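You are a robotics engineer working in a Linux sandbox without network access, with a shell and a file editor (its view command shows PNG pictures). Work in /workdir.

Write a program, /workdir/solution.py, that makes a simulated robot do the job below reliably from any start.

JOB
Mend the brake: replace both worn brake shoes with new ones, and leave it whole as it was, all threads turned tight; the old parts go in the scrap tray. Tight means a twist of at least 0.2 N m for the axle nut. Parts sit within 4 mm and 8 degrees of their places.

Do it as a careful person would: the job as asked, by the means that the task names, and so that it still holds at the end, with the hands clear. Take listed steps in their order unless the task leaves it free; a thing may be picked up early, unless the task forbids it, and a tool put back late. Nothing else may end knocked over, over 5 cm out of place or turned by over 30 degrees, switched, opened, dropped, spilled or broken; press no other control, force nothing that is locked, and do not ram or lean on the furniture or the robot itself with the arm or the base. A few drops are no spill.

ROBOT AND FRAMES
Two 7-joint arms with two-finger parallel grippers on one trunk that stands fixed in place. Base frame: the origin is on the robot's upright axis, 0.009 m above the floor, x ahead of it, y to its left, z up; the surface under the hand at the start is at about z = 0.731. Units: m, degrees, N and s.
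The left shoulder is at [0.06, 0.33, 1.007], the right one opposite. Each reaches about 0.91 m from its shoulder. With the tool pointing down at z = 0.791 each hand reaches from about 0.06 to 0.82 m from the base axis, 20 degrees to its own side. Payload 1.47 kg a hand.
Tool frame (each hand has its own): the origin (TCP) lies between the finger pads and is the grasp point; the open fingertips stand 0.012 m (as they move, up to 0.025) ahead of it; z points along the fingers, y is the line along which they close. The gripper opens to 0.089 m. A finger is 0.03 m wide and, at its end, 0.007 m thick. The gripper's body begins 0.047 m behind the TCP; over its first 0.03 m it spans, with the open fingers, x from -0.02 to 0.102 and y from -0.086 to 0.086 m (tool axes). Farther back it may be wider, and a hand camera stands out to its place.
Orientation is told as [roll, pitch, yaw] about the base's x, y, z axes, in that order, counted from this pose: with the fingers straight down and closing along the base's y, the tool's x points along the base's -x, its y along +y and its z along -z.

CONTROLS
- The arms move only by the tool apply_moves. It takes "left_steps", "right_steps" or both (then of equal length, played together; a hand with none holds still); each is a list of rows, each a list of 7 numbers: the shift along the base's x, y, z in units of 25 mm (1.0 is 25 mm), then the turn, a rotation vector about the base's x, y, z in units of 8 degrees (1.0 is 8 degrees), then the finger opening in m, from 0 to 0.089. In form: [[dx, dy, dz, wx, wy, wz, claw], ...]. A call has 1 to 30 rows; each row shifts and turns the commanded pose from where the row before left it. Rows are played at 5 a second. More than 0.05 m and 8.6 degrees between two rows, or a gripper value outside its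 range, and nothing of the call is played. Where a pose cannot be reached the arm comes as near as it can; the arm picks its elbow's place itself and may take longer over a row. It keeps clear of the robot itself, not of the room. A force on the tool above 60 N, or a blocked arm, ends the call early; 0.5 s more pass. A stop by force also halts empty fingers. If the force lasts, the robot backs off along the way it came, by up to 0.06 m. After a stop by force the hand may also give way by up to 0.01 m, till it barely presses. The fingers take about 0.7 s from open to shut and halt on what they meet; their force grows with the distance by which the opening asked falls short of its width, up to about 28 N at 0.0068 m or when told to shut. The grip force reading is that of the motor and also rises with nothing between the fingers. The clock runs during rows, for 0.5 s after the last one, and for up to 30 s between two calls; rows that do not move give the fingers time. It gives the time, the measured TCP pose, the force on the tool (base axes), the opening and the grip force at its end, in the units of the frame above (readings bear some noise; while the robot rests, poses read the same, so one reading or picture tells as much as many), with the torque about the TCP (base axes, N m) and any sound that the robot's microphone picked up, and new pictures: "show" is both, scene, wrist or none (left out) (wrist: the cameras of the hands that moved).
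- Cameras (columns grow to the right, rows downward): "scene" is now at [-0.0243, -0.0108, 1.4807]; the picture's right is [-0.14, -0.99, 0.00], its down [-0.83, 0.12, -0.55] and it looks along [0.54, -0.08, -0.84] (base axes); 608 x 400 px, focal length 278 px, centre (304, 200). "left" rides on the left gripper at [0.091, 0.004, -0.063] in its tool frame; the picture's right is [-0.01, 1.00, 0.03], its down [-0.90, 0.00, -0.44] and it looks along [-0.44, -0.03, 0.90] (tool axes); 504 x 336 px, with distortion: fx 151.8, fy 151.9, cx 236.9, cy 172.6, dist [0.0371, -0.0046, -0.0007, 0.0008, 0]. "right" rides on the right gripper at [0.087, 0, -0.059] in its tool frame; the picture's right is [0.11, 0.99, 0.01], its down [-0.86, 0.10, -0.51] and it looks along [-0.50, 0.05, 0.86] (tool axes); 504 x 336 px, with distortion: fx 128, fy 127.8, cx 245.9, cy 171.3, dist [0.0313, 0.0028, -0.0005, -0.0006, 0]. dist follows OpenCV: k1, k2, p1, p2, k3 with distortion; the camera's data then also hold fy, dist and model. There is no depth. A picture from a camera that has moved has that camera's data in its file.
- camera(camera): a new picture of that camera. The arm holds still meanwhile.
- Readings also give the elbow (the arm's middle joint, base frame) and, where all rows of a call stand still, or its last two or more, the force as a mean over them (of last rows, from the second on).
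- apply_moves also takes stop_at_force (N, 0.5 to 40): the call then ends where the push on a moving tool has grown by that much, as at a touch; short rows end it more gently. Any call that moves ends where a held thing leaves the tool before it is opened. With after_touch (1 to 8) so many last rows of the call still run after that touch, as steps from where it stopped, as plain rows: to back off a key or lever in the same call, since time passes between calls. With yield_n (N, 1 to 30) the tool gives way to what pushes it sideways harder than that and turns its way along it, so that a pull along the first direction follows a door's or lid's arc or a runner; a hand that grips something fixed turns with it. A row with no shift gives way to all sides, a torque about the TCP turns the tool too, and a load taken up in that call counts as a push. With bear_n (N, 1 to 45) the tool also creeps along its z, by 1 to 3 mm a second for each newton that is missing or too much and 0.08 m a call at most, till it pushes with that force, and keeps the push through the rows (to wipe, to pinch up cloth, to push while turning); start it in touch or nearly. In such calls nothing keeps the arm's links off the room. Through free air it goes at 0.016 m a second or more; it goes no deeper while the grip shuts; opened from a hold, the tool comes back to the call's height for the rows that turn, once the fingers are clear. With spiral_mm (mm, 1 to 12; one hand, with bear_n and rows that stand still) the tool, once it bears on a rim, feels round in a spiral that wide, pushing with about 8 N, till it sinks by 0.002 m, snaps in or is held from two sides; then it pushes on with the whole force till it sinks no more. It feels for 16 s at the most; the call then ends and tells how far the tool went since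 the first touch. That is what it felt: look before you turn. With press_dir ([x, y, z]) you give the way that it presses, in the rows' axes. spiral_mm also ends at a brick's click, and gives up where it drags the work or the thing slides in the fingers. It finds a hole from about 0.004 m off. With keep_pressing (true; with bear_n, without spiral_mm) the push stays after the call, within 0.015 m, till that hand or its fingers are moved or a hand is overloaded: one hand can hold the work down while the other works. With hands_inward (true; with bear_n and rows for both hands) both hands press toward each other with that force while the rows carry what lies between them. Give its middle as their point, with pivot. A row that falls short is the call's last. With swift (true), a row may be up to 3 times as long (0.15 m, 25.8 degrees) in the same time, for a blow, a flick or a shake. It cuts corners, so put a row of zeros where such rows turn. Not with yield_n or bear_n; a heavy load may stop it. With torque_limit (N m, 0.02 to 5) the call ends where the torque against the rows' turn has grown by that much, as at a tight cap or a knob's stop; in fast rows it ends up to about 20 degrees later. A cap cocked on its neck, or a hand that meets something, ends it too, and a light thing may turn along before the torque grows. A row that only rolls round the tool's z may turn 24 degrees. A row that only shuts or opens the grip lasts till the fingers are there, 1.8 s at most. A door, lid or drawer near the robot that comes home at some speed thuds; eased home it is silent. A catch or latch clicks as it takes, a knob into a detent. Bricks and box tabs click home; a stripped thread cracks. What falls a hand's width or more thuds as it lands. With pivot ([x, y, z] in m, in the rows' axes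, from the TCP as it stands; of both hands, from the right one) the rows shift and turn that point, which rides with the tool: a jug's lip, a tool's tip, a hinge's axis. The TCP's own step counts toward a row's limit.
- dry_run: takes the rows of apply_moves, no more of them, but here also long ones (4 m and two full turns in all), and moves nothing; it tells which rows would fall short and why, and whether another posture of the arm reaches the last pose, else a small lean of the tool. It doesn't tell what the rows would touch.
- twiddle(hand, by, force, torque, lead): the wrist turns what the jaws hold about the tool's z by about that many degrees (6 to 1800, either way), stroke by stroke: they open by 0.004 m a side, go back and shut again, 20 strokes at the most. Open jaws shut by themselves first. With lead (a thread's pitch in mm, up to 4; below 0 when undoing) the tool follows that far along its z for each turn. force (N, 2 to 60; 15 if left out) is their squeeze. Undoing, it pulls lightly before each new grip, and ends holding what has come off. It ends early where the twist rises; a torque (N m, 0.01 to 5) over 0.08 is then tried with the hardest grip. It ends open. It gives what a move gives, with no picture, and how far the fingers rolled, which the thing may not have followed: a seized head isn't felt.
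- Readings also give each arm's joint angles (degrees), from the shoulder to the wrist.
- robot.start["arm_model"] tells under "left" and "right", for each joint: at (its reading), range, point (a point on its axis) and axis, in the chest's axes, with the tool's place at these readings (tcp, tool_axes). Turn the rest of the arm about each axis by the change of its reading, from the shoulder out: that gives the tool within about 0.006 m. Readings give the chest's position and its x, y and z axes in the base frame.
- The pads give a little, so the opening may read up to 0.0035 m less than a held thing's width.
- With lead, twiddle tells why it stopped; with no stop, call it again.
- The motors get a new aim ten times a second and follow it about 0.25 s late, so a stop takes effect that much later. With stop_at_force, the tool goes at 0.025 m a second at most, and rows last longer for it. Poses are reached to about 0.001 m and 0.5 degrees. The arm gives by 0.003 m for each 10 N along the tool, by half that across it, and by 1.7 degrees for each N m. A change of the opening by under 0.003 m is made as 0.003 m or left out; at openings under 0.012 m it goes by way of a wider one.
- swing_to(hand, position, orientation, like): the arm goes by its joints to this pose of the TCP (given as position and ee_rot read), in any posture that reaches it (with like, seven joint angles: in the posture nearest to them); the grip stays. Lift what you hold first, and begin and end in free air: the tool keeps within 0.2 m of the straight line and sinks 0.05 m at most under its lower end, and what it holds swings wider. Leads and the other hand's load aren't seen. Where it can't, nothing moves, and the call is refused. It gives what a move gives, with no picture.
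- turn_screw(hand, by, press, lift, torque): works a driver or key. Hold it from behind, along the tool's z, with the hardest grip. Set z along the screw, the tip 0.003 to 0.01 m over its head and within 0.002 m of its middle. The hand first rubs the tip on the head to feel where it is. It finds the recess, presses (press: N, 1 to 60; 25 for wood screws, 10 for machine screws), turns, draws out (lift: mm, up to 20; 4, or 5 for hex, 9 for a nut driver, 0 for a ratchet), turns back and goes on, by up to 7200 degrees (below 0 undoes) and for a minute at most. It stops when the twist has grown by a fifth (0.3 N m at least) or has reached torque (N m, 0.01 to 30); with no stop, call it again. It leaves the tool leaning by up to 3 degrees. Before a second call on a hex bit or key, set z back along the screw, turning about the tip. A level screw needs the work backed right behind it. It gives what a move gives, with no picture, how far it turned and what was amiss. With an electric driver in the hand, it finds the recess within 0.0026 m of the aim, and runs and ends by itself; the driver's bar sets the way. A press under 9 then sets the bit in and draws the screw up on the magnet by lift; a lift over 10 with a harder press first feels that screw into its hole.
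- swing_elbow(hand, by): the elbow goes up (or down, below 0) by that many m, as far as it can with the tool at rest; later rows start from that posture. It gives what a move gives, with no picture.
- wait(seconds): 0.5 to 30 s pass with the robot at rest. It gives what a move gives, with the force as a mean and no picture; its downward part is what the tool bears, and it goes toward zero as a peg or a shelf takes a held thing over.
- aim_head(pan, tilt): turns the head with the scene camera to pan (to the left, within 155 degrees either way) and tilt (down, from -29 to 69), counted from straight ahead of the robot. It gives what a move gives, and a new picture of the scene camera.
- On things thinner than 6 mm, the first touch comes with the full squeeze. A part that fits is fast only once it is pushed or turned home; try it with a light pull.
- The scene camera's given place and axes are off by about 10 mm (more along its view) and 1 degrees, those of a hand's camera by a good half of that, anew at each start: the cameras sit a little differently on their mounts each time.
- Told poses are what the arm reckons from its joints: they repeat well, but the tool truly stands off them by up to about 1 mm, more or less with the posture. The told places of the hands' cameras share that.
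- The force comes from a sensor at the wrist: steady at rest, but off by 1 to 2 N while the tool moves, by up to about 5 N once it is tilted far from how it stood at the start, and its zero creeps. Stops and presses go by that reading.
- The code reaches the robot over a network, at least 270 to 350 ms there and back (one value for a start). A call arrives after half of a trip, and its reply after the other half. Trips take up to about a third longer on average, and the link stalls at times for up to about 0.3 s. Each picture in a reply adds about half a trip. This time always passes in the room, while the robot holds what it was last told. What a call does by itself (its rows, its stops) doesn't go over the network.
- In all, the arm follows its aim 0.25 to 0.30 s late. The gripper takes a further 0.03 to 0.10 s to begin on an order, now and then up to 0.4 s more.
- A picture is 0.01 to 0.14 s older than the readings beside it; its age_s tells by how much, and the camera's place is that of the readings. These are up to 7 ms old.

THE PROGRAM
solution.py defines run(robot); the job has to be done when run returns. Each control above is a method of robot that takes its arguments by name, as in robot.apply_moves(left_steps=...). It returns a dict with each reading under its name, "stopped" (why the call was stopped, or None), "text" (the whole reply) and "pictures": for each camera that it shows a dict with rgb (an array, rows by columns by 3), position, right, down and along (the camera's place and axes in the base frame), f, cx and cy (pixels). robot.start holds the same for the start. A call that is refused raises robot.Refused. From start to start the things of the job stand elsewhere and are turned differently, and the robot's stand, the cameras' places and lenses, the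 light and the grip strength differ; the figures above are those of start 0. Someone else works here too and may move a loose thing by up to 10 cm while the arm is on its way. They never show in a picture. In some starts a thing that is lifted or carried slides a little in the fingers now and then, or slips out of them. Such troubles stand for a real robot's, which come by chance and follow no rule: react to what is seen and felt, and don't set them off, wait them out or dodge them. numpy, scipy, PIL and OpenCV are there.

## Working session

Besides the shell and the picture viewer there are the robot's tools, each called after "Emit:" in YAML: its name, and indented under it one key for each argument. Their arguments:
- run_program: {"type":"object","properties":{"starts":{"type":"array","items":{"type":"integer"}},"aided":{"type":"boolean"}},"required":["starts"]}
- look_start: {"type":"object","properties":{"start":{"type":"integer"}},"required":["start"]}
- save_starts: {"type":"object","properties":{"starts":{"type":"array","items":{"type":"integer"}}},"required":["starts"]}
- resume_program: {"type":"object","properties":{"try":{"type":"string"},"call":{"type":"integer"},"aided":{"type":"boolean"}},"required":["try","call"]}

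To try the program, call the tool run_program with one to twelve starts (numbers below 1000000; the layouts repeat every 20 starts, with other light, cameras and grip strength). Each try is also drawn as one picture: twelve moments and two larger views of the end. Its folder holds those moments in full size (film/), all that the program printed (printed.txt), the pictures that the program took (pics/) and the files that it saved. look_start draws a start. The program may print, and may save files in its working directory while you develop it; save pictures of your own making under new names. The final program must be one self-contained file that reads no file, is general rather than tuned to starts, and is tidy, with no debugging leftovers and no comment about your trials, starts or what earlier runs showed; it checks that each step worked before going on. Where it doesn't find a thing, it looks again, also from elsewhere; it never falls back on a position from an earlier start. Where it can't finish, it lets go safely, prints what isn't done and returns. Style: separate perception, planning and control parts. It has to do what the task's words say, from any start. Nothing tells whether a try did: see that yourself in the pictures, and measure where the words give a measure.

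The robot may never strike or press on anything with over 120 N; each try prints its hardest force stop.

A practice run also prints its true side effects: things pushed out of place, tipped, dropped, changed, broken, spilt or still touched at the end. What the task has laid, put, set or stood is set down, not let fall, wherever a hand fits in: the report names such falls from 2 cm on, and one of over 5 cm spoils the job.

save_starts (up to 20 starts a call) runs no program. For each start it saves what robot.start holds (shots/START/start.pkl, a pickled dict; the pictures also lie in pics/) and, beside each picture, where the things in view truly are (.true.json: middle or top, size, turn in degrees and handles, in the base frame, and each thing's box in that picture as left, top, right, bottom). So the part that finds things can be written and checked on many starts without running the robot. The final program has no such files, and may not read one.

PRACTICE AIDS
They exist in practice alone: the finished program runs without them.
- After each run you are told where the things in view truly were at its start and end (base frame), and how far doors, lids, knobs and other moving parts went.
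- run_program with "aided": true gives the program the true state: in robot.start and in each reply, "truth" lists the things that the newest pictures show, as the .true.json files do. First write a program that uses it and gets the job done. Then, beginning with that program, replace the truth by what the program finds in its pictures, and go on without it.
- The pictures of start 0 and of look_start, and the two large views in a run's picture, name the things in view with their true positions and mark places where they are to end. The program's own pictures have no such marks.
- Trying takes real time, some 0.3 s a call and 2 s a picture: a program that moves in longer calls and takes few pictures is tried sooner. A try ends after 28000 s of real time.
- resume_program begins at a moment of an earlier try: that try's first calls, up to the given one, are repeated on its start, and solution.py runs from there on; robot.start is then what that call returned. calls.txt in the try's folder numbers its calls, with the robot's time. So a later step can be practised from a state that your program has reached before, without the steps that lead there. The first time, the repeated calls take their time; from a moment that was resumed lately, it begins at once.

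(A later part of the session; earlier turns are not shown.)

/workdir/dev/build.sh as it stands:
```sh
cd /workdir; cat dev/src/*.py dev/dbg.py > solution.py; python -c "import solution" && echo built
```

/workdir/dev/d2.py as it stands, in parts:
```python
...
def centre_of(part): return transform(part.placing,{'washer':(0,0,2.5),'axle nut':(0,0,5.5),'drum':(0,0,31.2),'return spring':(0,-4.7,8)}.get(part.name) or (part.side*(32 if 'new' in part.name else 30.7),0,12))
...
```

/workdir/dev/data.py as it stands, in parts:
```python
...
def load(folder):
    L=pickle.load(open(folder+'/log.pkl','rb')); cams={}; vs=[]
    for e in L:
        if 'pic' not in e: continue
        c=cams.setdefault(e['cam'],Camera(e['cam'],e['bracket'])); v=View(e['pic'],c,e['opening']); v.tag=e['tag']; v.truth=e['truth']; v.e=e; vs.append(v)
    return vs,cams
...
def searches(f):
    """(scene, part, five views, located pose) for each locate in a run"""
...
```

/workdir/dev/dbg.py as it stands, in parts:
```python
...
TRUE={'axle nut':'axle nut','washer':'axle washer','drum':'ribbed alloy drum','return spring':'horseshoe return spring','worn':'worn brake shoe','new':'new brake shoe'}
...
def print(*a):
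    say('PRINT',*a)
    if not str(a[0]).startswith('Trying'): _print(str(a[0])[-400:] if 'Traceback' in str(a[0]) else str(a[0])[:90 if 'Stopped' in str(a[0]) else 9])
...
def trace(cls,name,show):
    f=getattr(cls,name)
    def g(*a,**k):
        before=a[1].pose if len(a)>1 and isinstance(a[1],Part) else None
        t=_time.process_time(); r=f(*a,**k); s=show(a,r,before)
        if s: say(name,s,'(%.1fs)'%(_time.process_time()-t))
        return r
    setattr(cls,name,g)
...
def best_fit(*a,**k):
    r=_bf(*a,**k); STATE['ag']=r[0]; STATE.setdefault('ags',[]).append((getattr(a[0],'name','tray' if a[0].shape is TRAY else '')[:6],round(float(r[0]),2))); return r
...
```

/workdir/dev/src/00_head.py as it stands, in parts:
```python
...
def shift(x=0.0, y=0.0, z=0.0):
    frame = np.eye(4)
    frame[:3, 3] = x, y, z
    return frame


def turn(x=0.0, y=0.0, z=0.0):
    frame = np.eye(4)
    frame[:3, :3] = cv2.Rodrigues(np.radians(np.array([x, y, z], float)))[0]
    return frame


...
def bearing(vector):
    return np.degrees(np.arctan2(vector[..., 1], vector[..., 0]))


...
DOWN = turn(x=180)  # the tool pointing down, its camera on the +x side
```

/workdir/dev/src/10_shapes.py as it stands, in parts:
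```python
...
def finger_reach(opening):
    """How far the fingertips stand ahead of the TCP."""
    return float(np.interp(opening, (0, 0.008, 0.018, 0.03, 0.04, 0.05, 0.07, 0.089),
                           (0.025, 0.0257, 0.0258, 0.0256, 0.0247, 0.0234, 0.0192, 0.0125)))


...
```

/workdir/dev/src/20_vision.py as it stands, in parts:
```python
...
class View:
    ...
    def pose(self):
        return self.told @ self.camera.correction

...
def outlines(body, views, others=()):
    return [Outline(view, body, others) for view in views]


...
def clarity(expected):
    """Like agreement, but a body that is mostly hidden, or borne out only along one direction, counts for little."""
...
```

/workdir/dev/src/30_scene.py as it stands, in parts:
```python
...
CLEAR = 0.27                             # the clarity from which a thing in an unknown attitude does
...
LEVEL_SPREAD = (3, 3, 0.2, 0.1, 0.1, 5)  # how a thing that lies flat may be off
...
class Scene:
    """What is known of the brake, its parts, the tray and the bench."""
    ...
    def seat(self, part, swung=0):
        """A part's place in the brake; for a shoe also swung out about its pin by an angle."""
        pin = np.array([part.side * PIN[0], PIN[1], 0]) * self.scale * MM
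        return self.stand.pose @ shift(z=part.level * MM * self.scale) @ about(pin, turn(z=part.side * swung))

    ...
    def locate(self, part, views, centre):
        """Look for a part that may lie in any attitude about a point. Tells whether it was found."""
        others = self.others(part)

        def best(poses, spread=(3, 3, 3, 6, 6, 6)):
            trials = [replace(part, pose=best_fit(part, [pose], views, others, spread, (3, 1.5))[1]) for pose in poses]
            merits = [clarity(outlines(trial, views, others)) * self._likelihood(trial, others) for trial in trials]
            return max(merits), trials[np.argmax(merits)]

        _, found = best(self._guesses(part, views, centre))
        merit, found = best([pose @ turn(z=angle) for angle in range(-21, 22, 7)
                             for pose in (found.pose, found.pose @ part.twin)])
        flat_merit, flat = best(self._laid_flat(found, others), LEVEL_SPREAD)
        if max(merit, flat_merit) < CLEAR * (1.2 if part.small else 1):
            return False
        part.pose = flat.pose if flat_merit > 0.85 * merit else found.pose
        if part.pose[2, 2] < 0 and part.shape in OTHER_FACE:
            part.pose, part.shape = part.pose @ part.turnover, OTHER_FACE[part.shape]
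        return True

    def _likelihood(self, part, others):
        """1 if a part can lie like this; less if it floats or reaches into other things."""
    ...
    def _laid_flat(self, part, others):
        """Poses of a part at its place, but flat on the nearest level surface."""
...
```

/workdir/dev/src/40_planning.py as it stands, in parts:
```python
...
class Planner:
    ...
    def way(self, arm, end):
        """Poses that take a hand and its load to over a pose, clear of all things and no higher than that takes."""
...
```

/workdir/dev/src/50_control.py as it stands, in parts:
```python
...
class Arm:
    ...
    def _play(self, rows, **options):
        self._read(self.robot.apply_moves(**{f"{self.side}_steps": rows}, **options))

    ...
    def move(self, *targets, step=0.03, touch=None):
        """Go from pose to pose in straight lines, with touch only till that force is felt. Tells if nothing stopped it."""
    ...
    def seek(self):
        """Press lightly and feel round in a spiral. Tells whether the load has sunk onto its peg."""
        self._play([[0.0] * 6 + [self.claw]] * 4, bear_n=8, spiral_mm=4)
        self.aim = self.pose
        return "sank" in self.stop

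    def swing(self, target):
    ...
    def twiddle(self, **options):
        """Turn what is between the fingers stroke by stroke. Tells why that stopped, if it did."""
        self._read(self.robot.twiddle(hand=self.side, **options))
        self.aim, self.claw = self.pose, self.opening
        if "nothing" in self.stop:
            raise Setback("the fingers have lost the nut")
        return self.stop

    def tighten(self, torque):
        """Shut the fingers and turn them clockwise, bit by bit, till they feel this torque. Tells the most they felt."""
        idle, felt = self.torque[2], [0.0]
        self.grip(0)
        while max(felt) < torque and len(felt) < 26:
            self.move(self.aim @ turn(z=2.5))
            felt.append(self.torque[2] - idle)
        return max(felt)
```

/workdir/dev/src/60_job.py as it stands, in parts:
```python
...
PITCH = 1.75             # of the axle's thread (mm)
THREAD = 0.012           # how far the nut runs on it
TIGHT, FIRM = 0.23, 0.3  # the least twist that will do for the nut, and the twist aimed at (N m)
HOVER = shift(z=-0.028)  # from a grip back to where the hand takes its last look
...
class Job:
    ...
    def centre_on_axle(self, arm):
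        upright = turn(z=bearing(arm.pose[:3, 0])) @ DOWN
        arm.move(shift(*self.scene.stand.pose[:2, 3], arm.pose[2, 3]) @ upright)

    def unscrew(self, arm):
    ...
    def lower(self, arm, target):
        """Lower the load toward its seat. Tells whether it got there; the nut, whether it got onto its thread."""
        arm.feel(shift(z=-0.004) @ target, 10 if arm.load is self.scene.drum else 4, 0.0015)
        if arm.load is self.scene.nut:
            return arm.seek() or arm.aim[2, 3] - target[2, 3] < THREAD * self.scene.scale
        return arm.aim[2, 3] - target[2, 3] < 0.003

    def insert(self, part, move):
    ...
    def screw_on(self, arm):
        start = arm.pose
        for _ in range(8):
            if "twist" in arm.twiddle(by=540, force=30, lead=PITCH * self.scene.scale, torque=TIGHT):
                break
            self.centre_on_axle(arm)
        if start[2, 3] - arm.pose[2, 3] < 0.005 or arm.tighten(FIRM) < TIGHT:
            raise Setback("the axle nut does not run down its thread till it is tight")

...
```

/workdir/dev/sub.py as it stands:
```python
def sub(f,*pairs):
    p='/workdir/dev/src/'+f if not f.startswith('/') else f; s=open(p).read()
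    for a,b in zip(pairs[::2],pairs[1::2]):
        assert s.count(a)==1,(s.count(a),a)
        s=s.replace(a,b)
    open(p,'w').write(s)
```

```bash
cd /workdir; grep '^4[3-6][0-9] ' runs/038_start60/moves.txt | sed 's/\(left\|right\) joints allow[^]]*\]//; s/ J \[[^]]*\]//; s/apply_moves//; s/stopped in row.*as much.*/TOUCH/' | cut -c1-240; grep 'twiddle\|tighten' runs/038_start60/trace.txt | tail -8 | cut -c1-200; cd dev; python - <<'EOF'
import pickle
L=pickle.load(open('/workdir/runs/038_start60/log.pkl','rb'))
for e in L[:-1]:
    if e['n']>385: print(e['n'],e['tag'],[(t['name'][:8],t.get('yaw'),t['centre']) for t in e['truth'] if t['name'] in('ribbed alloy drum','axle washer','axle nut')])
EOF
```

```text
430 insert/move/_play  l rows 1 aim [483.3   0.7 881.6] pos [483.4   0.7 880.6] rot [-0.4, -0.6, 178.4] F [-0.3, 0.1, 0.9] w 0.0188 | 
431 feel/move/_play  l rows 17 aim [483.3   0.7 856.6] pos [483.9   0.5 873.2] rot [-0.3, -0.5, 178.4] F [0.2, 0.3, 0.9] w 0.0188 |  TOUCH
432 feel/move/_play  l rows 12 aim [483.3   0.7 856.6] pos [483.9   0.5 873.2] rot [-0.3, -0.5, 178.4] F [0.5, 0.3, 1.2] w 0.0188 |  TOUCH
433 lower/seek/_play  l rows 4 aim [483.9   0.5 873.2] pos [483.8   0.5 872.9] rot [-0.1, -0.2, 177.8] F [0.5, 0.4, 7.8] w 0.0188 |  the left tool went since the first touch: [-0.0001, 0.0001, -0.0003]
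434 insert/move/_play  l rows 2 aim [483.3   0.7 881.6] pos [480.6   1.6 876.1] rot [-0.6, -0.7, 178.3] F [-0.2, 0.1, 0.8] w 0.0188 | 
436 insert/move/_play  l rows 1 aim [484.2   0.9 881.4] pos [481.8   2.2 876.5] rot [-0.6, -1.3, 177.9] F [-0.3, 0.1, 0.6] w 0.0188 | 
437 feel/move/_play  l rows 17 aim [484.2   0.9 856.3] pos [482.2   1.7 874.8] rot [-0.6, -1.1, 177.9] F [-0.3, 0.0, 1.0] w 0.0188 |  TOUCH
438 feel/move/_play  l rows 13 aim [484.2   0.9 856.3] pos [483.1   0.7 873.5] rot [-0.4, -0.9, 177.9] F [2.6, -2.7, 0.4] w 0.0188 |  TOUCH
439 feel/move/_play  l rows 12 aim [484.2   0.9 856.3] pos [483.1   0.8 873.4] rot [-0.3, -0.7, 177.9] F [3.1, -3.0, 0.4] w 0.0188 |  TOUCH
440 lower/seek/_play  l rows 4 aim [483.1   0.8 873.4] pos [483.9   0.8 873.1] rot [-0.9, -2.1, 178.6] F [0.5, -1.4, 7.4] w 0.0188 |  the left tool went since the first touch: [0.0008, -0.0001, -0.0001]
441 insert/move/_play  l rows 2 aim [484.2   0.9 881.4] pos [482.3   2.9 876.6] rot [-0.4, -1.1, 178.6] F [-0.4, 0.3, 0.9] w 0.0188 | 
442 insert/move/_play  l rows 1 aim [485.4   0.9 881.4] pos [483.7   2.5 877. ] rot [-0.4, -1.0, 178.5] F [-0.5, 0.1, 0.8] w 0.0188 | 
443 feel/move/_play  l rows 17 aim [485.4   0.9 856.3] pos [483.5   0.6 874.7] rot [0.3, -1.4, 178.7] F [0.5, 1.7, 0.4] w 0.0188 |  TOUCH
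444 feel/move/_play  l rows 13 aim [485.4   0.9 856.3] pos [483.7   0.3 873.5] rot [0.0, -1.4, 178.2] F [-0.2, 3.4, 1.3] w 0.0188 |  TOUCH
445 lower/seek/_play  l rows 4 aim [483.7   0.3 873.5] pos [482.8   0.6 873.7] rot [0.7, 0.1, 178.3] F [1.0, 0.5, 0.6] w 0.0188 |  the left tool went since the first touch: [-0.0008, 0.0004, 0.0001] stopped in row 4 (left hand): it sank and
446 insert/screw_on/twiddle twiddle l rows 0 aim [482.8   0.6 873.7] pos [484.    0.2 870.7] rot [-0.6, -0.2, -2.1] F [0.0, 0.2, 1.0] w 0.0288 | fingers rolled: 540.0 strokes: 4
447 centre_on_axle/move/_play  l rows 1 aim [482.9   1.5 870.7] pos [483.2   1.  870.4] rot [-0.1, 0.4, -2.1] F [-0.1, 0.2, 1.1] w 0.0288 | 
448 insert/screw_on/twiddle twiddle l rows 0 aim [482.9   1.5 870.7] pos [483.5   0.3 866.3] rot [1.0, 0.3, -2.6] F [0.0, 0.2, 1.3] w 0.0288 | fingers rolled: 540.0 strokes: 4
449 centre_on_axle/move/_play  l rows 1 aim [482.9   1.5 866.3] pos [482.5   1.2 866.4] rot [-0.2, 0.2, -2.7] F [0.1, 0.3, 1.1] w 0.0288 | 
450 insert/screw_on/twiddle twiddle l rows 0 aim [482.9   1.5 866.3] pos [483.    0.9 862.3] rot [-0.4, 0.2, -2.8] F [0.0, 0.2, 1.0] w 0.0288 | fingers rolled: 540.0 strokes: 4
451 centre_on_axle/move/_play  l rows 1 aim [482.9   1.5 862.3] pos [482.7   1.3 862.3] rot [0.2, -0.2, -2.8] F [-0.1, 0.3, 1.3] w 0.0288 | 
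452 insert/screw_on/twiddle twiddle l rows 0 aim [482.9   1.5 862.3] pos [483.4   1.  859.4] rot [-0.5, -0.3, -3.0] F [0.2, -0.2, 1.1] w 0.0288 | fingers rolled: 540.0 strokes: 4
453 centre_on_axle/move/_play  l rows 1 aim [482.9   1.5 859.4] pos [483.3   1.8 859.2] rot [0.0, -0.3, -3.0] F [0.3, -0.1, 1.1] w 0.0288 | 
454 insert/screw_on/twiddle twiddle l rows 0 aim [482.9   1.5 859.4] pos [483.8   0.1 858.4] rot [-0.2, 0.1, 121.9] F [0.5, 0.8, 1.1] w 0.0288 | fingers rolled: 462.0 strokes: 5 stopped: the twist at the wrist rose to the torque asked for
455 tighten/grip/_play  l rows 2 aim [483.8   0.1 858.4] pos [483.8   0.1 858.4] rot [-0.2, 0.0, 122.0] F [0.5, 1.1, 2.1] w 0.0199 | 
456 tighten/move/_play  l rows 1 aim [483.8   0.1 858.4] pos [483.8   0.1 858.4] rot [-0.1, 0.1, 120.3] F [-0.4, 0.1, 1.4] w 0.0199 | 
457 release/grip/_play  l rows 2 aim [483.8   0.1 858.4] pos [483.6   1.  858.5] rot [-0.2, 0.1, 119.2] F [0.4, 0.2, 1.3] w 0.03 | 
458 release/move/_play  l rows 4 aim [483.7   0.1 888.4] pos [484.    0.9 888.9] rot [-0.2, 0.2, 119.3] F [0.5, 0.5, 1.1] w 0.03 | 
460 rise/move/_play  l rows 1 aim [483.7   0.1 900.7] pos [483.2   1.3 900.8] rot [-0.2, 0.2, 119.3] F [0.6, 0.2, 1.2] w 0.03 | 
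461 send/travel/swing swing_to l rows 0 aim [440.2 213.9 930.4] pos [440.  214.3 930.6] rot [0.0, 33.2, 163.3] F [0.6, 0.1, 0.1] w 0.03 | 
462 look_from/grip/_play  l rows 2 aim [440.2 213.9 930.4] pos [440.2 214.1 930.5] rot [-0.1, 33.1, 163.2] F [0.6, 0.0, 0.2] w 0.0888 | 
464 retire/travel/swing swing_to l rows 0 aim [ 300.1  490.  1097. ] pos [ 299.7  490.2 1096.8] rot [-0.1, -0.1, 150.0] F [0.7, 0.2, 1.2] w 0.0888 | 
[67 298s]    twiddle l STOP  [483.7   0.9 871. ] [1.0, 0.2, 0.7] 0.0288 ([-0.1, 0.0, -89.7], [-0.04, 0.15, 0.0])
[69 355s]    twiddle l STOP it has come off its thread and is still held [483.6   1.6 880.8] [1.4, 0.3, 0.4] 0.0188 ([0.1, -0.2, -89.7], [-0.04, 0.2, -0.01])
[446 1395s]    twiddle l STOP  [484.    0.2 870.7] [0.0, 0.2, 1.0] 0.0288 ([-0.6, -0.2, -2.1], [-0.02, 0.01, -0.03])
[448 1434s]    twiddle l STOP  [483.5   0.3 866.3] [0.0, 0.2, 1.3] 0.0288 ([1.0, 0.3, -2.6], [-0.03, 0.01, -0.02])
[450 1474s]    twiddle l STOP  [483.    0.9 862.3] [0.0, 0.2, 1.0] 0.0288 ([-0.4, 0.2, -2.8], [-0.03, 0.01, -0.03])
[452 1513s]    twiddle l STOP  [483.4   1.  859.4] [0.2, -0.2, 1.1] 0.0288 ([-0.5, -0.3, -3.0], [0.04, 0.04, -0.01])
[454 1562s]    twiddle l STOP the twist at the wrist rose to the torque asked for [483.8   0.1 858.4] [0.5, 0.8, 1.1] 0.0288 ([-0.2, 0.1, 121.9], [-0.12, 0.09, -0.02])
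[456 1565s] tighten 0.62 (0.0s)
389 insert/let_go [('ribbed a', -96.0, [0.483, 0.0, 0.797]), ('axle was', -92.0, [0.32, -0.046, 0.733]), ('axle nut', 62.0, [0.324, 0.053, 0.736])]
396 carry/approach [('ribbed a', -96.0, [0.483, 0.0, 0.797]), ('axle was', -92.0, [0.32, -0.046, 0.733]), ('axle nut', 62.0, [0.324, 0.053, 0.736])]
398 carry/pick_up [('ribbed a', -96.0, [0.483, 0.0, 0.797]), ('axle was', -92.0, [0.32, -0.046, 0.733]), ('axle nut', 62.0, [0.324, 0.053, 0.736])]
407 insert/aim_at_seat [('ribbed a', -96.0, [0.483, 0.0, 0.797]), ('axle was', -92.0, [0.483, 0.0, 0.861]), ('axle nut', 62.0, [0.324, 0.053, 0.736])]
413 insert/let_go [('ribbed a', -96.0, [0.483, 0.0, 0.797]), ('axle was', -92.0, [0.484, 0.001, 0.83]), ('axle nut', 62.0, [0.324, 0.053, 0.736])]
418 carry/approach [('ribbed a', -96.0, [0.483, 0.0, 0.797]), ('axle was', -92.0, [0.484, 0.001, 0.83]), ('axle nut', 62.0, [0.324, 0.053, 0.736])]
420 carry/pick_up [('ribbed a', -96.0, [0.483, 0.0, 0.797]), ('axle was', -92.0, [0.484, 0.001, 0.83]), ('axle nut', 62.0, [0.324, 0.053, 0.736])]
429 insert/aim_at_seat [('ribbed a', -96.0, [0.483, 0.0, 0.797]), ('axle was', -92.0, [0.484, 0.001, 0.83]), ('axle nut', 88.0, [0.483, 0.002, 0.861])]
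435 insert/aim_at_seat [('ribbed a', -96.0, [0.483, 0.0, 0.797]), ('axle was', -92.0, [0.484, 0.001, 0.83]), ('axle nut', 88.0, [0.48, 0.002, 0.854])]
459 insert/let_go [('ribbed a', 179.0, [0.484, 0.001, 0.797]), ('axle was', 179.0, [0.484, 0.001, 0.83]), ('axle nut', -21.0, [0.483, 0.0, 0.838])]
463 check_tray/look_down [('ribbed a', 179.0, [0.484, 0.001, 0.797]), ('axle was', 179.0, [0.484, 0.001, 0.83]), ('axle nut', -21.0, [0.483, 0.0, 0.838])]
```

```bash
cd /workdir/dev; python - <<'EOF'
from sub import sub
sub('50_control.py','''        """Press lightly and feel round in a spiral. Tells whether the load has sunk onto its peg."""
        self._play([[0.0] * 6 + [self.claw]] * 4, bear_n=8, spiral_mm=4)
        self.aim = self.pose
        return "sank" in self.stop
''','''        """Press lightly and feel round in a spiral. Tells whether the load is held by its peg or has sunk onto it."""
        start = self.pose
        self._play([[0.0] * 6 + [self.claw]] * 4, bear_n=8, spiral_mm=4)
        self.aim, way = self.pose, (start - self.pose)[:3, 3]
        return way[2] < 0.006 and norm(way[:2]) < (0.005 if way[2] > 0.0015 else 0.002)
''')
sub('60_job.py','''        if arm.load is self.scene.nut:
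            return arm.seek() or arm.aim[2, 3] - target[2, 3] < THREAD * self.scene.scale
        return arm.aim[2, 3] - target[2, 3] < 0.003
''','''        return arm.seek() if arm.load is self.scene.nut else arm.aim[2, 3] - target[2, 3] < 0.003
''','''THREAD = 0.012           # how far the nut runs on it
''','','''        upright = turn(z=bearing(arm.pose[:3, 0])) @ DOWN
        arm.move(shift(*self.scene.stand.pose[:2, 3], arm.pose[2, 3]) @ upright)
''','''        """Set the open fingers upright round the nut, high enough to stay off the washer for another turn or two."""
        lowest = arm.trim @ self.scene.seat(self.scene.nut) @ shift(z=finger_reach(arm.hold.width) + 0.0045)
        upright = turn(z=bearing(arm.pose[:3, 0])) @ DOWN
        arm.move(shift(*lowest[:2, 3], max(lowest[2, 3], arm.pose[2, 3])) @ upright)
''','''        start = arm.pose
        for _ in range(8):
            if "twist" in arm.twiddle(by=540, force=30, lead=PITCH * self.scene.scale, torque=TIGHT):
                break
            self.centre_on_axle(arm)
        if start[2, 3] - arm.pose[2, 3] < 0.005 or arm.tighten(FIRM) < TIGHT:
''','''        for turns in np.arange(0, 12, 1.5):
            if "twist" in arm.twiddle(by=540, force=30, lead=PITCH * self.scene.scale, torque=TIGHT):
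                break
            self.centre_on_axle(arm)
        if turns < 3 or arm.tighten(FIRM) < TIGHT:
''')
EOF
for d in ../runs/038_start*; do echo "$d $(grep 'screw_on/twiddle' $d/moves.txt | grep -o 'rolled: [0-9]*' | cut -d' ' -f2 | tr '\n' ' ') $(grep -o 'tighten [0-9.]*' $d/trace.txt) $(grep -c tighten/move $d/moves.txt) $(grep tighten/ $d/moves.txt | grep -o 'w 0[0-9.]*' | sed -n '1p;$p' | tr '\n' ' ') $(grep -o 'scale [0-9.]*' $d/trace.txt)"; done
cat > v11.py <<'EOF'
from data import *
from d2 import centre_of,TRUE
import lib
G=Scene.locate.__globals__
fs=[f for f in sorted(glob.glob('/workdir/runs/03[1368]_start*')) if ' locate ' in open(f+'/trace.txt').read()]
for f in fs[int(sys.argv[1])::2]:
    k=0
    for S,p,views,got in searches(f):
        k+=1
        if k>6: break
        others=S.others(p)
        trials=[replace(p,pose=best_fit(p,[pose],views,others,LEVEL_SPREAD,(3,1.5))[1]) for pose in S._laid_flat(p,others)]
        ms=[clarity(outlines(t,views,others))*S._likelihood(t,others) for t in trials]; t=trials[np.argmax(ms)]
        ts=[x for v in views for x in v.truth if x['name']==(TRUE.get(p.name) or TRUE[p.name.split()[0]])]
        e=min([norm(centre_of(t)-x['centre']) for x in ts],default=9)
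        print(f[-11:],views[-1].e['n'],p.name,'merit %.2f'%max(ms),'moved %.0f'%(norm(t.middle-p.middle)*1000),'err %.0f'%(e*1000),flush=True)
EOF
bash par.sh v11.py
```

```text
../runs/038_start60 540 540 540 540 462  tighten 0.62 1 w 0.0199 w 0.0199  scale 0.996
../runs/038_start65 540 540 540 540 262  tighten 0.38 1 w 0.0181 w 0.0183  scale 0.938
../runs/038_start68 540 540 540 540 161  tighten 0.43 1 w 0.0189 w 0.0191  scale 1.005
../runs/038_start72 540 540 540 540 358  tighten 0.42 2 w 0.018 w 0.0183  scale 0.958
../runs/038_start73 540 540 540 540 103  tighten 0.37 1 w 0.0176 w 0.018  scale 0.937
../runs/038_start74 140 540 540 540 540 316  tighten 0.30 1 w 0.0189 w 0.0189  scale 1.003
../runs/038_start75 540 540 540 424  tighten 0.30 1 w 0.0189 w 0.0189  scale 0.993
../runs/038_start76 540 540 540 333  tighten 0.37 1 w 0.0176 w 0.018  scale 0.939
../runs/038_start77 540 540 540 540 121  tighten 0.38 1 w 0.0176 w 0.018  scale 0.934
../runs/038_start78 540 540 540 540 444  tighten 0.51 1 w 0.0189 w 0.0189  scale 1.002
../runs/038_start79 540 540 540 540 156  tighten 0.40 1 w 0.018 w 0.0184  scale 0.950
../runs/038_start80 540 540 540 540 436  tighten 0.39 1 w 0.0187 w 0.0192  scale 0.996
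031_start21 297 return spring merit 0.06 moved 3 err 42
031_start37 242 new right shoe merit 0.10 moved 1 err 98
031_start37 252 new right shoe merit 0.48 moved 0 err 2
031_start37 363 new left shoe merit 0.18 moved 2 err 18
031_start51 94 axle nut merit 0.48 moved 25 err 1
031_start51 272 new right shoe merit 0.05 moved 0 err 87
031_start51 282 new right shoe merit 0.10 moved 17 err 18
031_start53 306 worn left shoe merit 0.20 moved 2 err 28
033_start46 247 new right shoe merit 0.04 moved 6 err 18
033_start46 257 new right shoe merit 0.04 moved 6 err 19
033_start46 267 new right shoe merit 0.07 moved 16 err 17
033_start46 298 new right shoe merit 0.07 moved 16 err 34
033_start46 360 new left shoe merit 0.03 moved 7 err 23
033_start46 370 new left shoe merit 0.03 moved 7 err 22
036_start60 187 worn left shoe merit 0.10 moved 15 err 117
036_start60 197 worn left shoe merit 0.08 moved 15 err 117
036_start60 207 worn left shoe merit 0.09 moved 15 err 116
036_start60 217 worn left shoe merit 0.11 moved 15 err 117
036_start60 227 worn left shoe merit 0.10 moved 15 err 116
036_start60 240 worn left shoe merit 0.04 moved 15 err 115
036_start62 236 new right shoe merit 0.07 moved 2 err 54
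036_start62 246 new right shoe merit 0.49 moved 0 err 1
036_start65 400 axle nut merit 0.12 moved 2 err 191
036_start65 410 axle nut merit 0.14 moved 1 err 192
036_start65 420 axle nut merit 0.11 moved 3 err 193
036_start65 430 axle nut merit 0.25 moved 4 err 4
036_start65 462 axle nut merit 0.49 moved 6 err 1
036_start68 417 axle nut merit 0.11 moved 2 err 1035
036_start68 427 axle nut merit 0.09 moved 3 err 1036
036_start68 437 axle nut merit 0.10 moved 1 err 1035
036_start68 447 axle nut merit 0.10 moved 2 err 1035
036_start68 458 axle nut merit 0.08 moved 1 err 1035
036_start68 473 axle nut merit 0.12 moved 2 err 1036
036_start70 279 new left shoe merit 0.50 moved 3 err 2
038_start60 304 new left shoe merit 0.08 moved 2 err 62
038_start60 314 new left shoe merit 0.52 moved 0 err 2
038_start74 403 axle nut merit 0.09 moved 2 err 61
038_start74 438 axle nut merit 0.30 moved 6 err 1
038_start74 448 axle nut merit 0.33 moved 6 err 1
038_start74 458 axle nut merit 0.31 moved 0 err 1
038_start74 468 axle nut merit 0.34 moved 1 err 1
038_start74 478 axle nut merit 0.32 moved 0 err 1
038_start77 192 worn left shoe merit 0.18 moved 6 err 25
038_start80 306 new left shoe merit 0.06 moved 9 err 35
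031_start28 310 new left shoe merit 0.08 moved 1 err 93
031_start28 320 new left shoe merit 0.49 moved 0 err 3
031_start40 263 new right shoe merit 0.09 moved 1 err 271
031_start40 273 new right shoe merit 0.09 moved 2 err 270
031_start40 283 new right shoe merit 0.10 moved 1 err 270
031_start40 294 new right shoe merit 0.10 moved 2 err 273
031_start40 305 new right shoe merit 0.09 moved 1 err 272
031_start40 315 new right shoe merit 0.12 moved 1 err 270
031_start52 231 new left shoe merit 0.08 moved 1 err 76
031_start52 241 new left shoe merit 0.47 moved 0 err 1
033_start39 252 new right shoe merit 0.03 moved 6 err 27
033_start39 282 new right shoe merit 0.06 moved 15 err 42
033_start39 347 new left shoe merit 0.03 moved 7 err 25
033_start39 357 new left shoe merit 0.04 moved 7 err 27
033_start39 367 new left shoe merit 0.06 moved 16 err 15
033_start39 403 new left shoe merit 0.07 moved 16 err 38
033_start47 108 washer merit 0.59 moved 25 err 0
033_start47 260 new right shoe merit 0.49 moved 0 err 1
033_start47 299 new right shoe merit 0.05 moved 10 err 17
033_start47 334 new right shoe merit 0.23 moved 17 err 4
033_start47 366 new right shoe merit 0.07 moved 1 err 38
033_start47 433 new left shoe merit 0.05 moved 10 err 17
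036_start61 233 new right shoe merit 0.08 moved 1 err 62
036_start61 243 new right shoe merit 0.53 moved 0 err 1
036_start63 89 axle nut merit 0.06 moved 46 err 101
036_start67 270 new left shoe merit 0.07 moved 15 err 88
036_start67 285 new left shoe merit 0.50 moved 1 err 2
036_start67 321 new left shoe merit 0.04 moved 8 err 26
036_start67 352 new left shoe merit 0.20 moved 17 err 8
036_start69 295 axle nut merit 0.06 moved 0 err 64
036_start69 305 axle nut merit 0.50 moved 0 err 1
036_start71 239 new right shoe merit 0.06 moved 0 err 97
036_start71 249 new right shoe merit 0.49 moved 1 err 2
038_start68 413 axle nut merit 0.05 moved 3 err 57
038_start68 428 axle nut merit 0.47 moved 1 err 2
038_start76 362 worn right shoe merit 0.15 moved 2 err 39
038_start79 362 washer merit 0.05 moved 27 err 92
038_start79 395 washer merit 0.04 moved 24 err 92
```

```bash
cd /workdir/dev; python - <<'EOF'
from sub import sub
sub('30_scene.py','''        if max(merit, flat_merit) < CLEAR * (1.2 if part.small else 1):
            return False
''','''        expected = norm((found.middle - part.middle)[:2]) < 0.012
        doubt = 1 if not part.small else 0.8 if expected else 1.2  # much on a bench looks like a nut or a washer
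        if max(merit, flat_merit) < CLEAR * doubt:
            return False
''')
sub('50_control.py','''        while max(felt) < torque and len(felt) < 26:
            self.move(self.aim @ turn(z=2.5))
''','''        while max(felt) < torque and len(felt) < 40:
            self.move(self.aim @ turn(z=1.5))
''')
EOF
cd ..; bash dev/build.sh; rm -rf runs/0[012]*/pics
```

```text
built
```

Emit:
run_program:
  starts: [81,82,83,84,85,86,87,88,89,90,91,92]
  aided: true

```text
start 81: the program ran to its end; ended at 1224 s after 396 calls; force stops 0; side effects: none; picture: runs/039_start81/film.png
truly, at the start (base frame, m): new brake shoe middle [0.562, -0.285, 0.756], turned -84.0 degrees; new brake shoe middle [0.393, -0.12, 0.756], turned -82.0 degrees; ribbed alloy drum middle [0.508, -0.027, 0.81], turned -95.0 degrees; axle washer middle [0.508, -0.027, 0.844], turned -95.0 degrees; axle nut middle [0.508, -0.027, 0.854], turned 36.0 degrees; scrap top [0.519, 0.182, 0.748], turned -109.0 degrees; scrap tray middle [0.519, 0.182, 0.759], turned -109.0 degrees; cylinder barrel middle [0.379, -0.347, 0.784], turned -92.0 degrees
truly, at the end (base frame, m): ribbed alloy drum middle [0.508, -0.026, 0.81], turned -96.0 degrees; axle washer middle [0.509, -0.026, 0.844], turned -36.0 degrees; axle nut middle [0.508, -0.027, 0.852], turned 65.0 degrees; worn brake shoe middle [0.537, 0.23, 0.76], turned -110.0 degrees; worn brake shoe middle [0.511, 0.144, 0.76], turned -112.0 degrees; scrap top [0.519, 0.182, 0.748], turned -109.0 degrees; head washer middle [0.326, -0.509, 0.776], turned -95.0 degrees; head washer middle [0.321, -0.557, 0.776], turned -95.0 degrees; head washer middle [0.317, -0.604, 0.776], turned -95.0 degrees; spark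 plug middle [0.367, -0.609, 0.787], turned -95.0 degrees; cylinder barrel middle [0.379, -0.347, 0.784], turned -92.0 degrees; cylinder head middle [0.504, -0.462, 0.766], turned -115.0 degrees; reed valve middle [0.358, -0.705, 0.766], turned -95.0 degrees
The brake

start 82: the program ran to its end; ended at 1443 s after 439 calls; force stops 0; side effects: none; picture: runs/039_start82/film.png
truly, at the start (base frame, m): new brake shoe middle [0.482, -0.306, 0.752], turned -54.0 degrees; new brake shoe middle [0.454, -0.206, 0.752], turned -88.0 degrees; ribbed alloy drum middle [0.433, -0.068, 0.805], turned -90.0 degrees; axle washer middle [0.433, -0.068, 0.838], turned -90.0 degrees; axle nut middle [0.433, -0.068, 0.848], turned -51.0 degrees; scrap top [0.424, 0.139, 0.744], turned -98.0 degrees; scrap tray middle [0.424, 0.139, 0.754], turned -98.0 degrees; cylinder barrel middle [0.285, -0.468, 0.78], turned -78.0 degrees; brake leaflet middle [0.69, -0.141, 0.864], turned -100.0 degrees; cylinder head middle [0.54, -0.471, 0.762], turned -67.0 degrees; dowel pin middle [0.347, -0.565, 0.764], turned -90.0 degrees
truly, at the end (base frame, m): ribbed alloy drum middle [0.433, -0.068, 0.805], turned -90.0 degrees; axle washer middle [0.433, -0.068, 0.838], turned -91.0 degrees; axle nut middle [0.433, -0.068, 0.846], turned -136.0 degrees; worn brake shoe middle [0.43, 0.191, 0.756], turned -102.0 degrees; worn brake shoe middle [0.417, 0.091, 0.756], turned 86.0 degrees; scrap top [0.424, 0.139, 0.744], turned -98.0 degrees; cylinder barrel middle [0.285, -0.468, 0.78], turned -78.0 degrees; head washer middle [0.297, -0.565, 0.772], turned -90.0 degrees; head washer middle [0.297, -0.613, 0.772], turned -90.0 degrees; head washer middle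 [0.297, -0.661, 0.772], turned -90.0 degrees; spark plug middle [0.347, -0.661, 0.783], turned -90.0 degrees; cylinder head middle [0.54, -0.471, 0.762], turned -67.0 degrees; reed valve middle [0.347, -0.757, 0.762], turned -90.0 degrees
The brake

start 83: the program ran to its end; ended at 1307 s after 414 calls; force stops 0; side effects: none; picture: runs/039_start83/film.png
truly, at the start (base frame, m): new brake shoe middle [0.406, -0.155, 0.759], turned -119.0 degrees; new brake shoe middle [0.471, -0.047, 0.759], turned -70.0 degrees; ribbed alloy drum middle [0.546, 0.099, 0.812], turned -89.0 degrees; axle washer middle [0.546, 0.099, 0.845], turned -89.0 degrees; axle nut middle [0.546, 0.099, 0.854], turned 44.0 degrees; scrap top [0.52, 0.312, 0.751], turned -100.0 degrees; scrap tray middle [0.52, 0.312, 0.761], turned -100.0 degrees; cylinder barrel middle [0.446, -0.278, 0.788], turned -64.0 degrees; cylinder head middle [0.613, -0.223, 0.769], turned -74.0 degrees
truly, at the end (base frame, m): ribbed alloy drum middle [0.546, 0.099, 0.812], turned -90.0 degrees; axle washer middle [0.546, 0.099, 0.845], turned -90.0 degrees; axle nut middle [0.546, 0.099, 0.852], turned -154.0 degrees; worn brake shoe middle [0.513, 0.261, 0.763], turned 77.0 degrees; worn brake shoe middle [0.528, 0.35, 0.763], turned 87.0 degrees; scrap top [0.52, 0.312, 0.751], turned -100.0 degrees; head washer middle [0.416, -0.496, 0.779], turned -89.0 degrees; head washer middle [0.415, -0.448, 0.779], turned -89.0 degrees; head washer middle [0.415, -0.4, 0.779], turned -89.0 degrees; spark plug middle [0.466, -0.495, 0.79], turned -89.0 degrees; dowel pin middle [0.465, -0.447, 0.771], turned -89.0 degrees; dowel pin middle [0.465, -0.399, 0.771], turned -89.0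 degrees; reed valve middle [0.467, -0.591, 0.769], turned -89.0 degrees; cylinder barrel middle [0.446, -0.278, 0.788], turned -64.0 degrees; scrap tray middle [0.52, 0.312, 0.761], turned -100.0 degrees
The brake

start 84: the program ran to its end; ended at 1238 s after 411 calls; force stops 0; side effects: none; picture: runs/039_start84/film.png
truly, at the start (base frame, m): new brake shoe middle [0.457, -0.208, 0.752], turned 76.0 degrees; new brake shoe middle [0.603, -0.104, 0.752], turned -65.0 degrees; ribbed alloy drum middle [0.576, 0.042, 0.807], turned -94.0 degrees; axle washer middle [0.576, 0.042, 0.84], turned -94.0 degrees; axle nut middle [0.576, 0.042, 0.852], turned -80.0 degrees; scrap top [0.587, 0.241, 0.745], turned -91.0 degrees; scrap tray middle [0.587, 0.241, 0.756], turned -91.0 degrees; cylinder barrel middle [0.454, -0.335, 0.783], turned -94.0 degrees
truly, at the end (base frame, m): ribbed alloy drum middle [0.576, 0.043, 0.807], turned -94.0 degrees; axle washer middle [0.576, 0.043, 0.84], turned -93.0 degrees; axle nut middle [0.576, 0.042, 0.848], turned -154.0 degrees; worn brake shoe middle [0.586, 0.292, 0.757], turned -92.0 degrees; worn brake shoe middle [0.585, 0.191, 0.757], turned 83.0 degrees; scrap top [0.587, 0.241, 0.745], turned -91.0 degrees; head washer middle [0.403, -0.492, 0.772], turned -94.0 degrees; head washer middle [0.399, -0.54, 0.772], turned -94.0 degrees; head washer middle [0.406, -0.444, 0.772], turned -94.0 degrees; spark plug middle [0.449, -0.544, 0.783], turned -94.0 degrees; dowel pin middle [0.452, -0.496, 0.765], turned -94.0 degrees; dowel pin middle [0.456, -0.448, 0.765], turned -94.0 degrees; cylinder barrel middle [0.454, -0.335, 0.783], turned -94.0 degrees; reed valve middle [0.443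, -0.639, 0.763], turned -94.0 degrees
The brake

start 85: the program ran to its end; ended at 1251 s after 391 calls; force stops 0; side effects: none; picture: runs/039_start85/film.png
truly, at the start (base frame, m): new brake shoe middle [0.481, -0.27, 0.745], turned 139.0 degrees; new brake shoe middle [0.462, -0.156, 0.745], turned -95.0 degrees; ribbed alloy drum middle [0.48, -0.046, 0.796], turned -99.0 degrees; axle washer middle [0.48, -0.046, 0.827], turned -99.0 degrees; axle nut middle [0.48, -0.046, 0.836], turned -124.0 degrees; scrap top [0.498, 0.154, 0.737], turned -107.0 degrees; cylinder barrel middle [0.358, -0.43, 0.772], turned -64.0 degrees; scrap tray middle [0.498, 0.154, 0.747], turned -107.0 degrees; cylinder head middle [0.502, -0.444, 0.756], turned -85.0 degrees
truly, at the end (base frame, m): ribbed alloy drum middle [0.479, -0.046, 0.796], turned -98.0 degrees; axle washer middle [0.48, -0.046, 0.827], turned -69.0 degrees; axle nut middle [0.48, -0.046, 0.835], turned -81.0 degrees; worn brake shoe middle [0.482, 0.106, 0.749], turned -111.0 degrees; worn brake shoe middle [0.512, 0.203, 0.749], turned 81.0 degrees; scrap top [0.498, 0.154, 0.737], turned -107.0 degrees; head washer middle [0.271, -0.517, 0.765], turned -99.0 degrees; cylinder barrel middle [0.358, -0.43, 0.772], turned -64.0 degrees; head washer middle [0.264, -0.564, 0.765], turned -99.0 degrees; spark plug middle [0.306, -0.619, 0.776], turned -99.0 degrees; head washer middle [0.257, -0.612, 0.765], turned -99.0 degrees; cylinder head middle [0.502, -0.444, 0.756], turned -85.0 degrees; reed valve middle [0.292, -0.714, 0.756], turned -99.0 degrees
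The brake

start 86: the program ran to its end; ended at 1328 s after 433 calls; force stops 0; side effects: none; picture: runs/039_start86/film.png
truly, at the start (base frame, m): new brake shoe middle [0.547, -0.081, 0.761], turned 25.0 degrees; new brake shoe middle [0.429, 0.016, 0.761], turned -70.0 degrees; ribbed alloy drum middle [0.498, 0.147, 0.814], turned -79.0 degrees; axle washer middle [0.498, 0.147, 0.846], turned -79.0 degrees; axle nut middle [0.498, 0.147, 0.856], turned 37.0 degrees; scrap top [0.468, 0.346, 0.753], turned -94.0 degrees; cylinder barrel middle [0.472, -0.208, 0.788], turned -62.0 degrees; scrap tray middle [0.468, 0.346, 0.763], turned -94.0 degrees
truly, at the end (base frame, m): ribbed alloy drum middle [0.499, 0.147, 0.814], turned 11.0 degrees; axle washer middle [0.499, 0.147, 0.846], turned 71.0 degrees; axle nut middle [0.498, 0.147, 0.854], turned 74.0 degrees; worn brake shoe middle [0.473, 0.395, 0.765], turned -91.0 degrees; worn brake shoe middle [0.467, 0.296, 0.765], turned 85.0 degrees; scrap top [0.468, 0.346, 0.753], turned -94.0 degrees; head washer middle [0.481, -0.461, 0.781], turned -79.0 degrees; head washer middle [0.472, -0.414, 0.781], turned -79.0 degrees; head washer middle [0.462, -0.367, 0.781], turned -79.0 degrees; spark plug middle [0.53, -0.451, 0.792], turned -79.0 degrees; scrap tray middle [0.468, 0.346, 0.763], turned -94.0 degrees; reed valve middle [0.549, -0.545, 0.771], turned -79.0 degrees
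[121 426s] SETBACK the drum slipped out of the fingers
The brake

start 87: the program ran to its end; ended at 1149 s after 390 calls; force stops 0; side effects: none; picture: runs/039_start87/film.png
truly, at the start (base frame, m): new brake shoe middle [0.592, -0.2, 0.743], turned -106.0 degrees; new brake shoe middle [0.467, -0.095, 0.743], turned -89.0 degrees; ribbed alloy drum middle [0.564, 0.056, 0.796], turned -103.0 degrees; axle washer middle [0.564, 0.056, 0.829], turned -103.0 degrees; axle nut middle [0.564, 0.056, 0.84], turned 119.0 degrees; scrap top [0.586, 0.255, 0.735], turned -91.0 degrees; cylinder barrel middle [0.372, -0.247, 0.769], turned -56.0 degrees; scrap tray middle [0.586, 0.255, 0.746], turned -91.0 degrees; cylinder head middle [0.536, -0.383, 0.753], turned -97.0 degrees; head washer middle [0.323, -0.4, 0.763], turned -103.0 degrees; dowel pin middle [0.372, -0.41, 0.755], turned -103.0 degrees; head washer middle [0.312, -0.446, 0.763], turned -103.0 degrees; dowel pin middle [0.361, -0.457, 0.755], turned -103.0 degrees
truly, at the end (base frame, m): ribbed alloy drum middle [0.564, 0.056, 0.796], turned -103.0 degrees; axle washer middle [0.564, 0.056, 0.829], turned -103.0 degrees; axle nut middle [0.564, 0.056, 0.837], turned 140.0 degrees; worn brake shoe middle [0.589, 0.295, 0.747], turned 82.0 degrees; worn brake shoe middle [0.584, 0.215, 0.747], turned 90.0 degrees; scrap top [0.586, 0.255, 0.735], turned -91.0 degrees; head washer middle [0.302, -0.493, 0.763], turned -103.0 degrees; spark plug middle [0.351, -0.504, 0.774], turned -103.0 degrees; head washer middle [0.312, -0.446, 0.763], turned -103.0 degrees; head washer middle [0.323, -0.4, 0.763], turned -103.0 degrees; reed valve middle [0.33, -0.598, 0.753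], turned -103.0 degrees; cylinder barrel middle [0.372, -0.247, 0.769], turned -56.0 degrees; cylinder head middle [0.536, -0.383, 0.753], turned -97.0 degrees
The brake

start 88: the program ran to its end; ended at 1738 s after 539 calls; force stops 0; side effects: none; picture: runs/039_start88/film.png
truly, at the start (base frame, m): new brake shoe middle [0.641, -0.199, 0.756], turned -83.0 degrees; new brake shoe middle [0.659, -0.059, 0.756], turned -93.0 degrees; ribbed alloy drum middle [0.655, 0.073, 0.81], turned -75.0 degrees; axle washer middle [0.655, 0.073, 0.844], turned -75.0 degrees; axle nut middle [0.655, 0.073, 0.855], turned -110.0 degrees; scrap top [0.612, 0.273, 0.748], turned -63.0 degrees; scrap tray middle [0.612, 0.273, 0.757], turned -63.0 degrees
truly, at the end (base frame, m): ribbed alloy drum middle [0.655, 0.074, 0.81], turned -75.0 degrees; axle washer middle [0.655, 0.074, 0.844], turned -75.0 degrees; axle nut middle [0.655, 0.073, 0.852], turned -102.0 degrees; worn brake shoe middle [0.577, 0.313, 0.76], turned -73.0 degrees; worn brake shoe middle [0.629, 0.234, 0.76], turned 116.0 degrees; scrap top [0.612, 0.273, 0.748], turned -63.0 degrees
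[206 615s] SETBACK the worn right shoe slipped out of the fingers
[317 1046s] SETBACK the new right shoe slipped out of the fingers
The brake

start 89: the program ran to its end; ended at 1222 s after 387 calls; force stops 0; side effects: none; picture: runs/039_start89/film.png
truly, at the start (base frame, m): new brake shoe middle [0.532, -0.266, 0.748], turned 76.0 degrees; new brake shoe middle [0.31, -0.119, 0.748], turned -65.0 degrees; ribbed alloy drum middle [0.401, -0.002, 0.8], turned -91.0 degrees; axle washer middle [0.401, -0.002, 0.833], turned -91.0 degrees; axle nut middle [0.401, -0.002, 0.842], turned 44.0 degrees; scrap top [0.396, 0.218, 0.741], turned -91.0 degrees; scrap tray middle [0.396, 0.218, 0.75], turned -91.0 degrees; brake leaflet middle [0.683, 0.045, 0.864], turned -81.0 degrees; cylinder barrel middle [0.275, -0.378, 0.777], turned -71.0 degrees; cylinder head middle [0.512, -0.424, 0.759], turned -66.0 degrees; dowel pin middle [0.31, -0.498, 0.761], turned -91.0 degrees
truly, at the end (base frame, m): ribbed alloy drum middle [0.402, -0.002, 0.8], turned -91.0 degrees; axle washer middle [0.401, -0.002, 0.833], turned -61.0 degrees; axle nut middle [0.401, -0.002, 0.84], turned -169.0 degrees; worn brake shoe middle [0.398, 0.266, 0.752], turned 92.0 degrees; worn brake shoe middle [0.398, 0.166, 0.752], turned -93.0 degrees; scrap top [0.396, 0.218, 0.741], turned -91.0 degrees; head washer middle [0.26, -0.497, 0.769], turned -91.0 degrees; head washer middle [0.259, -0.545, 0.769], turned -91.0 degrees; cylinder barrel middle [0.275, -0.378, 0.777], turned -71.0 degrees; spark plug middle [0.309, -0.594, 0.78], turned -91.0 degrees; head washer middle [0.259, -0.593, 0.769], turned -91.0 degrees; reed valve middle [0.308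, -0.69, 0.759], turned -91.0 degrees; cylinder head middle [0.512, -0.424, 0.759], turned -66.0 degrees
The brake

start 90: the program ran to its end; ended at 1268 s after 416 calls; force stops 0; side effects: none; picture: runs/039_start90/film.png
truly, at the start (base frame, m): new brake shoe middle [0.676, -0.208, 0.742], turned 10.0 degrees; new brake shoe middle [0.585, -0.107, 0.742], turned -64.0 degrees; ribbed alloy drum middle [0.609, 0.016, 0.796], turned -75.0 degrees; axle washer middle [0.609, 0.016, 0.829], turned -75.0 degrees; axle nut middle [0.609, 0.016, 0.84], turned -84.0 degrees; scrap top [0.568, 0.218, 0.735], turned -73.0 degrees; cylinder barrel middle [0.581, -0.359, 0.77], turned -108.0 degrees; scrap tray middle [0.568, 0.218, 0.745], turned -73.0 degrees
truly, at the end (base frame, m): ribbed alloy drum middle [0.609, 0.016, 0.796], turned -75.0 degrees; axle washer middle [0.609, 0.016, 0.829], turned -45.0 degrees; axle nut middle [0.609, 0.016, 0.837], turned -148.0 degrees; worn brake shoe middle [0.582, 0.169, 0.747], turned -76.0 degrees; worn brake shoe middle [0.554, 0.266, 0.747], turned 104.0 degrees; scrap top [0.568, 0.218, 0.735], turned -73.0 degrees
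The brake

start 91: the program ran to its end; ended at 1333 s after 411 calls; force stops 0; side effects: none; picture: runs/039_start91/film.png
truly, at the start (base frame, m): new brake shoe middle [0.514, -0.4, 0.761], turned 108.0 degrees; new brake shoe middle [0.441, -0.276, 0.761], turned -74.0 degrees; ribbed alloy drum middle [0.512, -0.137, 0.815], turned -102.0 degrees; axle washer middle [0.512, -0.137, 0.848], turned -102.0 degrees; axle nut middle [0.512, -0.137, 0.858], turned -146.0 degrees; scrap top [0.567, 0.062, 0.753], turned -103.0 degrees; scrap tray middle [0.567, 0.062, 0.763], turned -103.0 degrees; cylinder barrel middle [0.309, -0.497, 0.788], turned -117.0 degrees
truly, at the end (base frame, m): ribbed alloy drum middle [0.513, -0.138, 0.815], turned -102.0 degrees; axle washer middle [0.512, -0.138, 0.848], turned -78.0 degrees; axle nut middle [0.512, -0.137, 0.856], turned -145.0 degrees; worn brake shoe middle [0.577, 0.109, 0.765], turned -99.0 degrees; worn brake shoe middle [0.555, 0.012, 0.765], turned 76.0 degrees; scrap top [0.567, 0.062, 0.753], turned -103.0 degrees; cylinder barrel middle [0.309, -0.497, 0.788], turned -117.0 degrees; head washer middle [0.277, -0.596, 0.78], turned -102.0 degrees; head washer middle [0.267, -0.643, 0.78], turned -102.0 degrees; head washer middle [0.257, -0.69, 0.78], turned -102.0 degrees; spark plug middle [0.306, -0.7, 0.792], turned -102.0 degrees; cylinder head middle [0.535, -0.517, 0.771], turned -55.0 degrees; reed valve middle [0.287, -0.794, 0.771], turned -102.0 degrees
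[336 993s] SETBACK the washer slipped out of the fingers
The brake

start 92: the program ran to its end; ended at 1288 s after 399 calls; force stops 0; side effects: none; picture: runs/039_start92/film.png
truly, at the start (base frame, m): new brake shoe middle [0.527, -0.206, 0.742], turned -107.0 degrees; new brake shoe middle [0.505, -0.109, 0.742], turned -81.0 degrees; ribbed alloy drum middle [0.449, 0.025, 0.794], turned -87.0 degrees; axle washer middle [0.449, 0.025, 0.826], turned -87.0 degrees; axle nut middle [0.449, 0.025, 0.837], turned -82.0 degrees; scrap top [0.434, 0.235, 0.735], turned -78.0 degrees; cylinder barrel middle [0.356, -0.363, 0.769], turned -76.0 degrees; cylinder head middle [0.581, -0.333, 0.753], turned -62.0 degrees; scrap tray middle [0.434, 0.235, 0.746], turned -78.0 degrees; dowel pin middle [0.391, -0.476, 0.755], turned -87.0 degrees; head washer middle [0.341, -0.479, 0.762], turned -87.0 degrees; brake leaflet middle [0.729, 0.036, 0.866], turned -74.0 degrees
truly, at the end (base frame, m): ribbed alloy drum middle [0.45, 0.025, 0.794], turned -87.0 degrees; axle washer middle [0.449, 0.026, 0.826], turned -57.0 degrees; axle nut middle [0.449, 0.025, 0.834], turned -136.0 degrees; worn brake shoe middle [0.446, 0.187, 0.746], turned 97.0 degrees; worn brake shoe middle [0.425, 0.295, 0.746], turned -74.0 degrees; scrap top [0.434, 0.235, 0.735], turned -78.0 degrees; head washer middle [0.341, -0.479, 0.762], turned -87.0 degrees; head washer middle [0.344, -0.527, 0.762], turned -87.0 degrees; head washer middle [0.347, -0.575, 0.762], turned -87.0 degrees; spark plug middle [0.397, -0.572, 0.773], turned -87.0 degrees; cylinder barrel middle [0.356, -0.363, 0.769], turned -76.0 degrees; reed valve middle [0.402, -0.668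, 0.753], turned -87.0 degrees
The brake
```

```bash
cd /workdir/dev; cat > chk.py <<'EOF'
import pickle,glob,sys,re,numpy as np
np.set_printoptions(precision=1,suppress=True)
for f in sorted(sum([glob.glob('/workdir/runs/%s_start*'%a) for a in sys.argv[1:]],[])):
    L=pickle.load(open(f+'/log.pkl','rb')); F=L[-1]['frame']; T=open(f+'/trace.txt').read()
    near=lambda t: np.hypot(*(np.array(t['centre'])-F[:3,3])[:2])<0.05 and 0.03<t['centre'][2]-F[2,3]<0.06
    side=lambda t: int(np.sign((np.array(t['centre'])-F[:3,3])@F[:3,0])) if 'shoe' in t['name'] else 0
    first={}; last={}
    for e in L[:-1]:
        for t in e['truth'] or []:
            if ('shoe' in t['name'] or 'spring' in t['name']) and near(t):
                if 'new' not in t['name']: first.setdefault(side(t),t)
                if 'worn' not in t['name']: last[side(t)]=(e['n'],t)
    out=[]
    for s in (1,-1,0):
        a,(n,b)=first[s],last[s]; d=(np.array(b['centre'])-a['centre'])@F[:3,:3]*1000
        out.append('%s %+.0f/%+.0f'%(np.rint(d).astype(int),(b['yaw']-a['yaw']+180)%360-180,b['tilt']-a['tilt']))
    print(f[-11:],*out,re.findall(r'tighten ([0-9.]+)',T),re.findall(r'seek (\w)',T),set(re.findall(r'heard: (.*)',T)),sep=' | ')
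EOF
python chk.py 038 039
```

```text
Traceback (most recent call last):
  File "/workdir/dev/chk.py", line 15, in <module>
    a,(n,b)=first[s],last[s]; d=(np.array(b['centre'])-a['centre'])@F[:3,:3]*1000
            ~~~~~^^^
KeyError: 0
```

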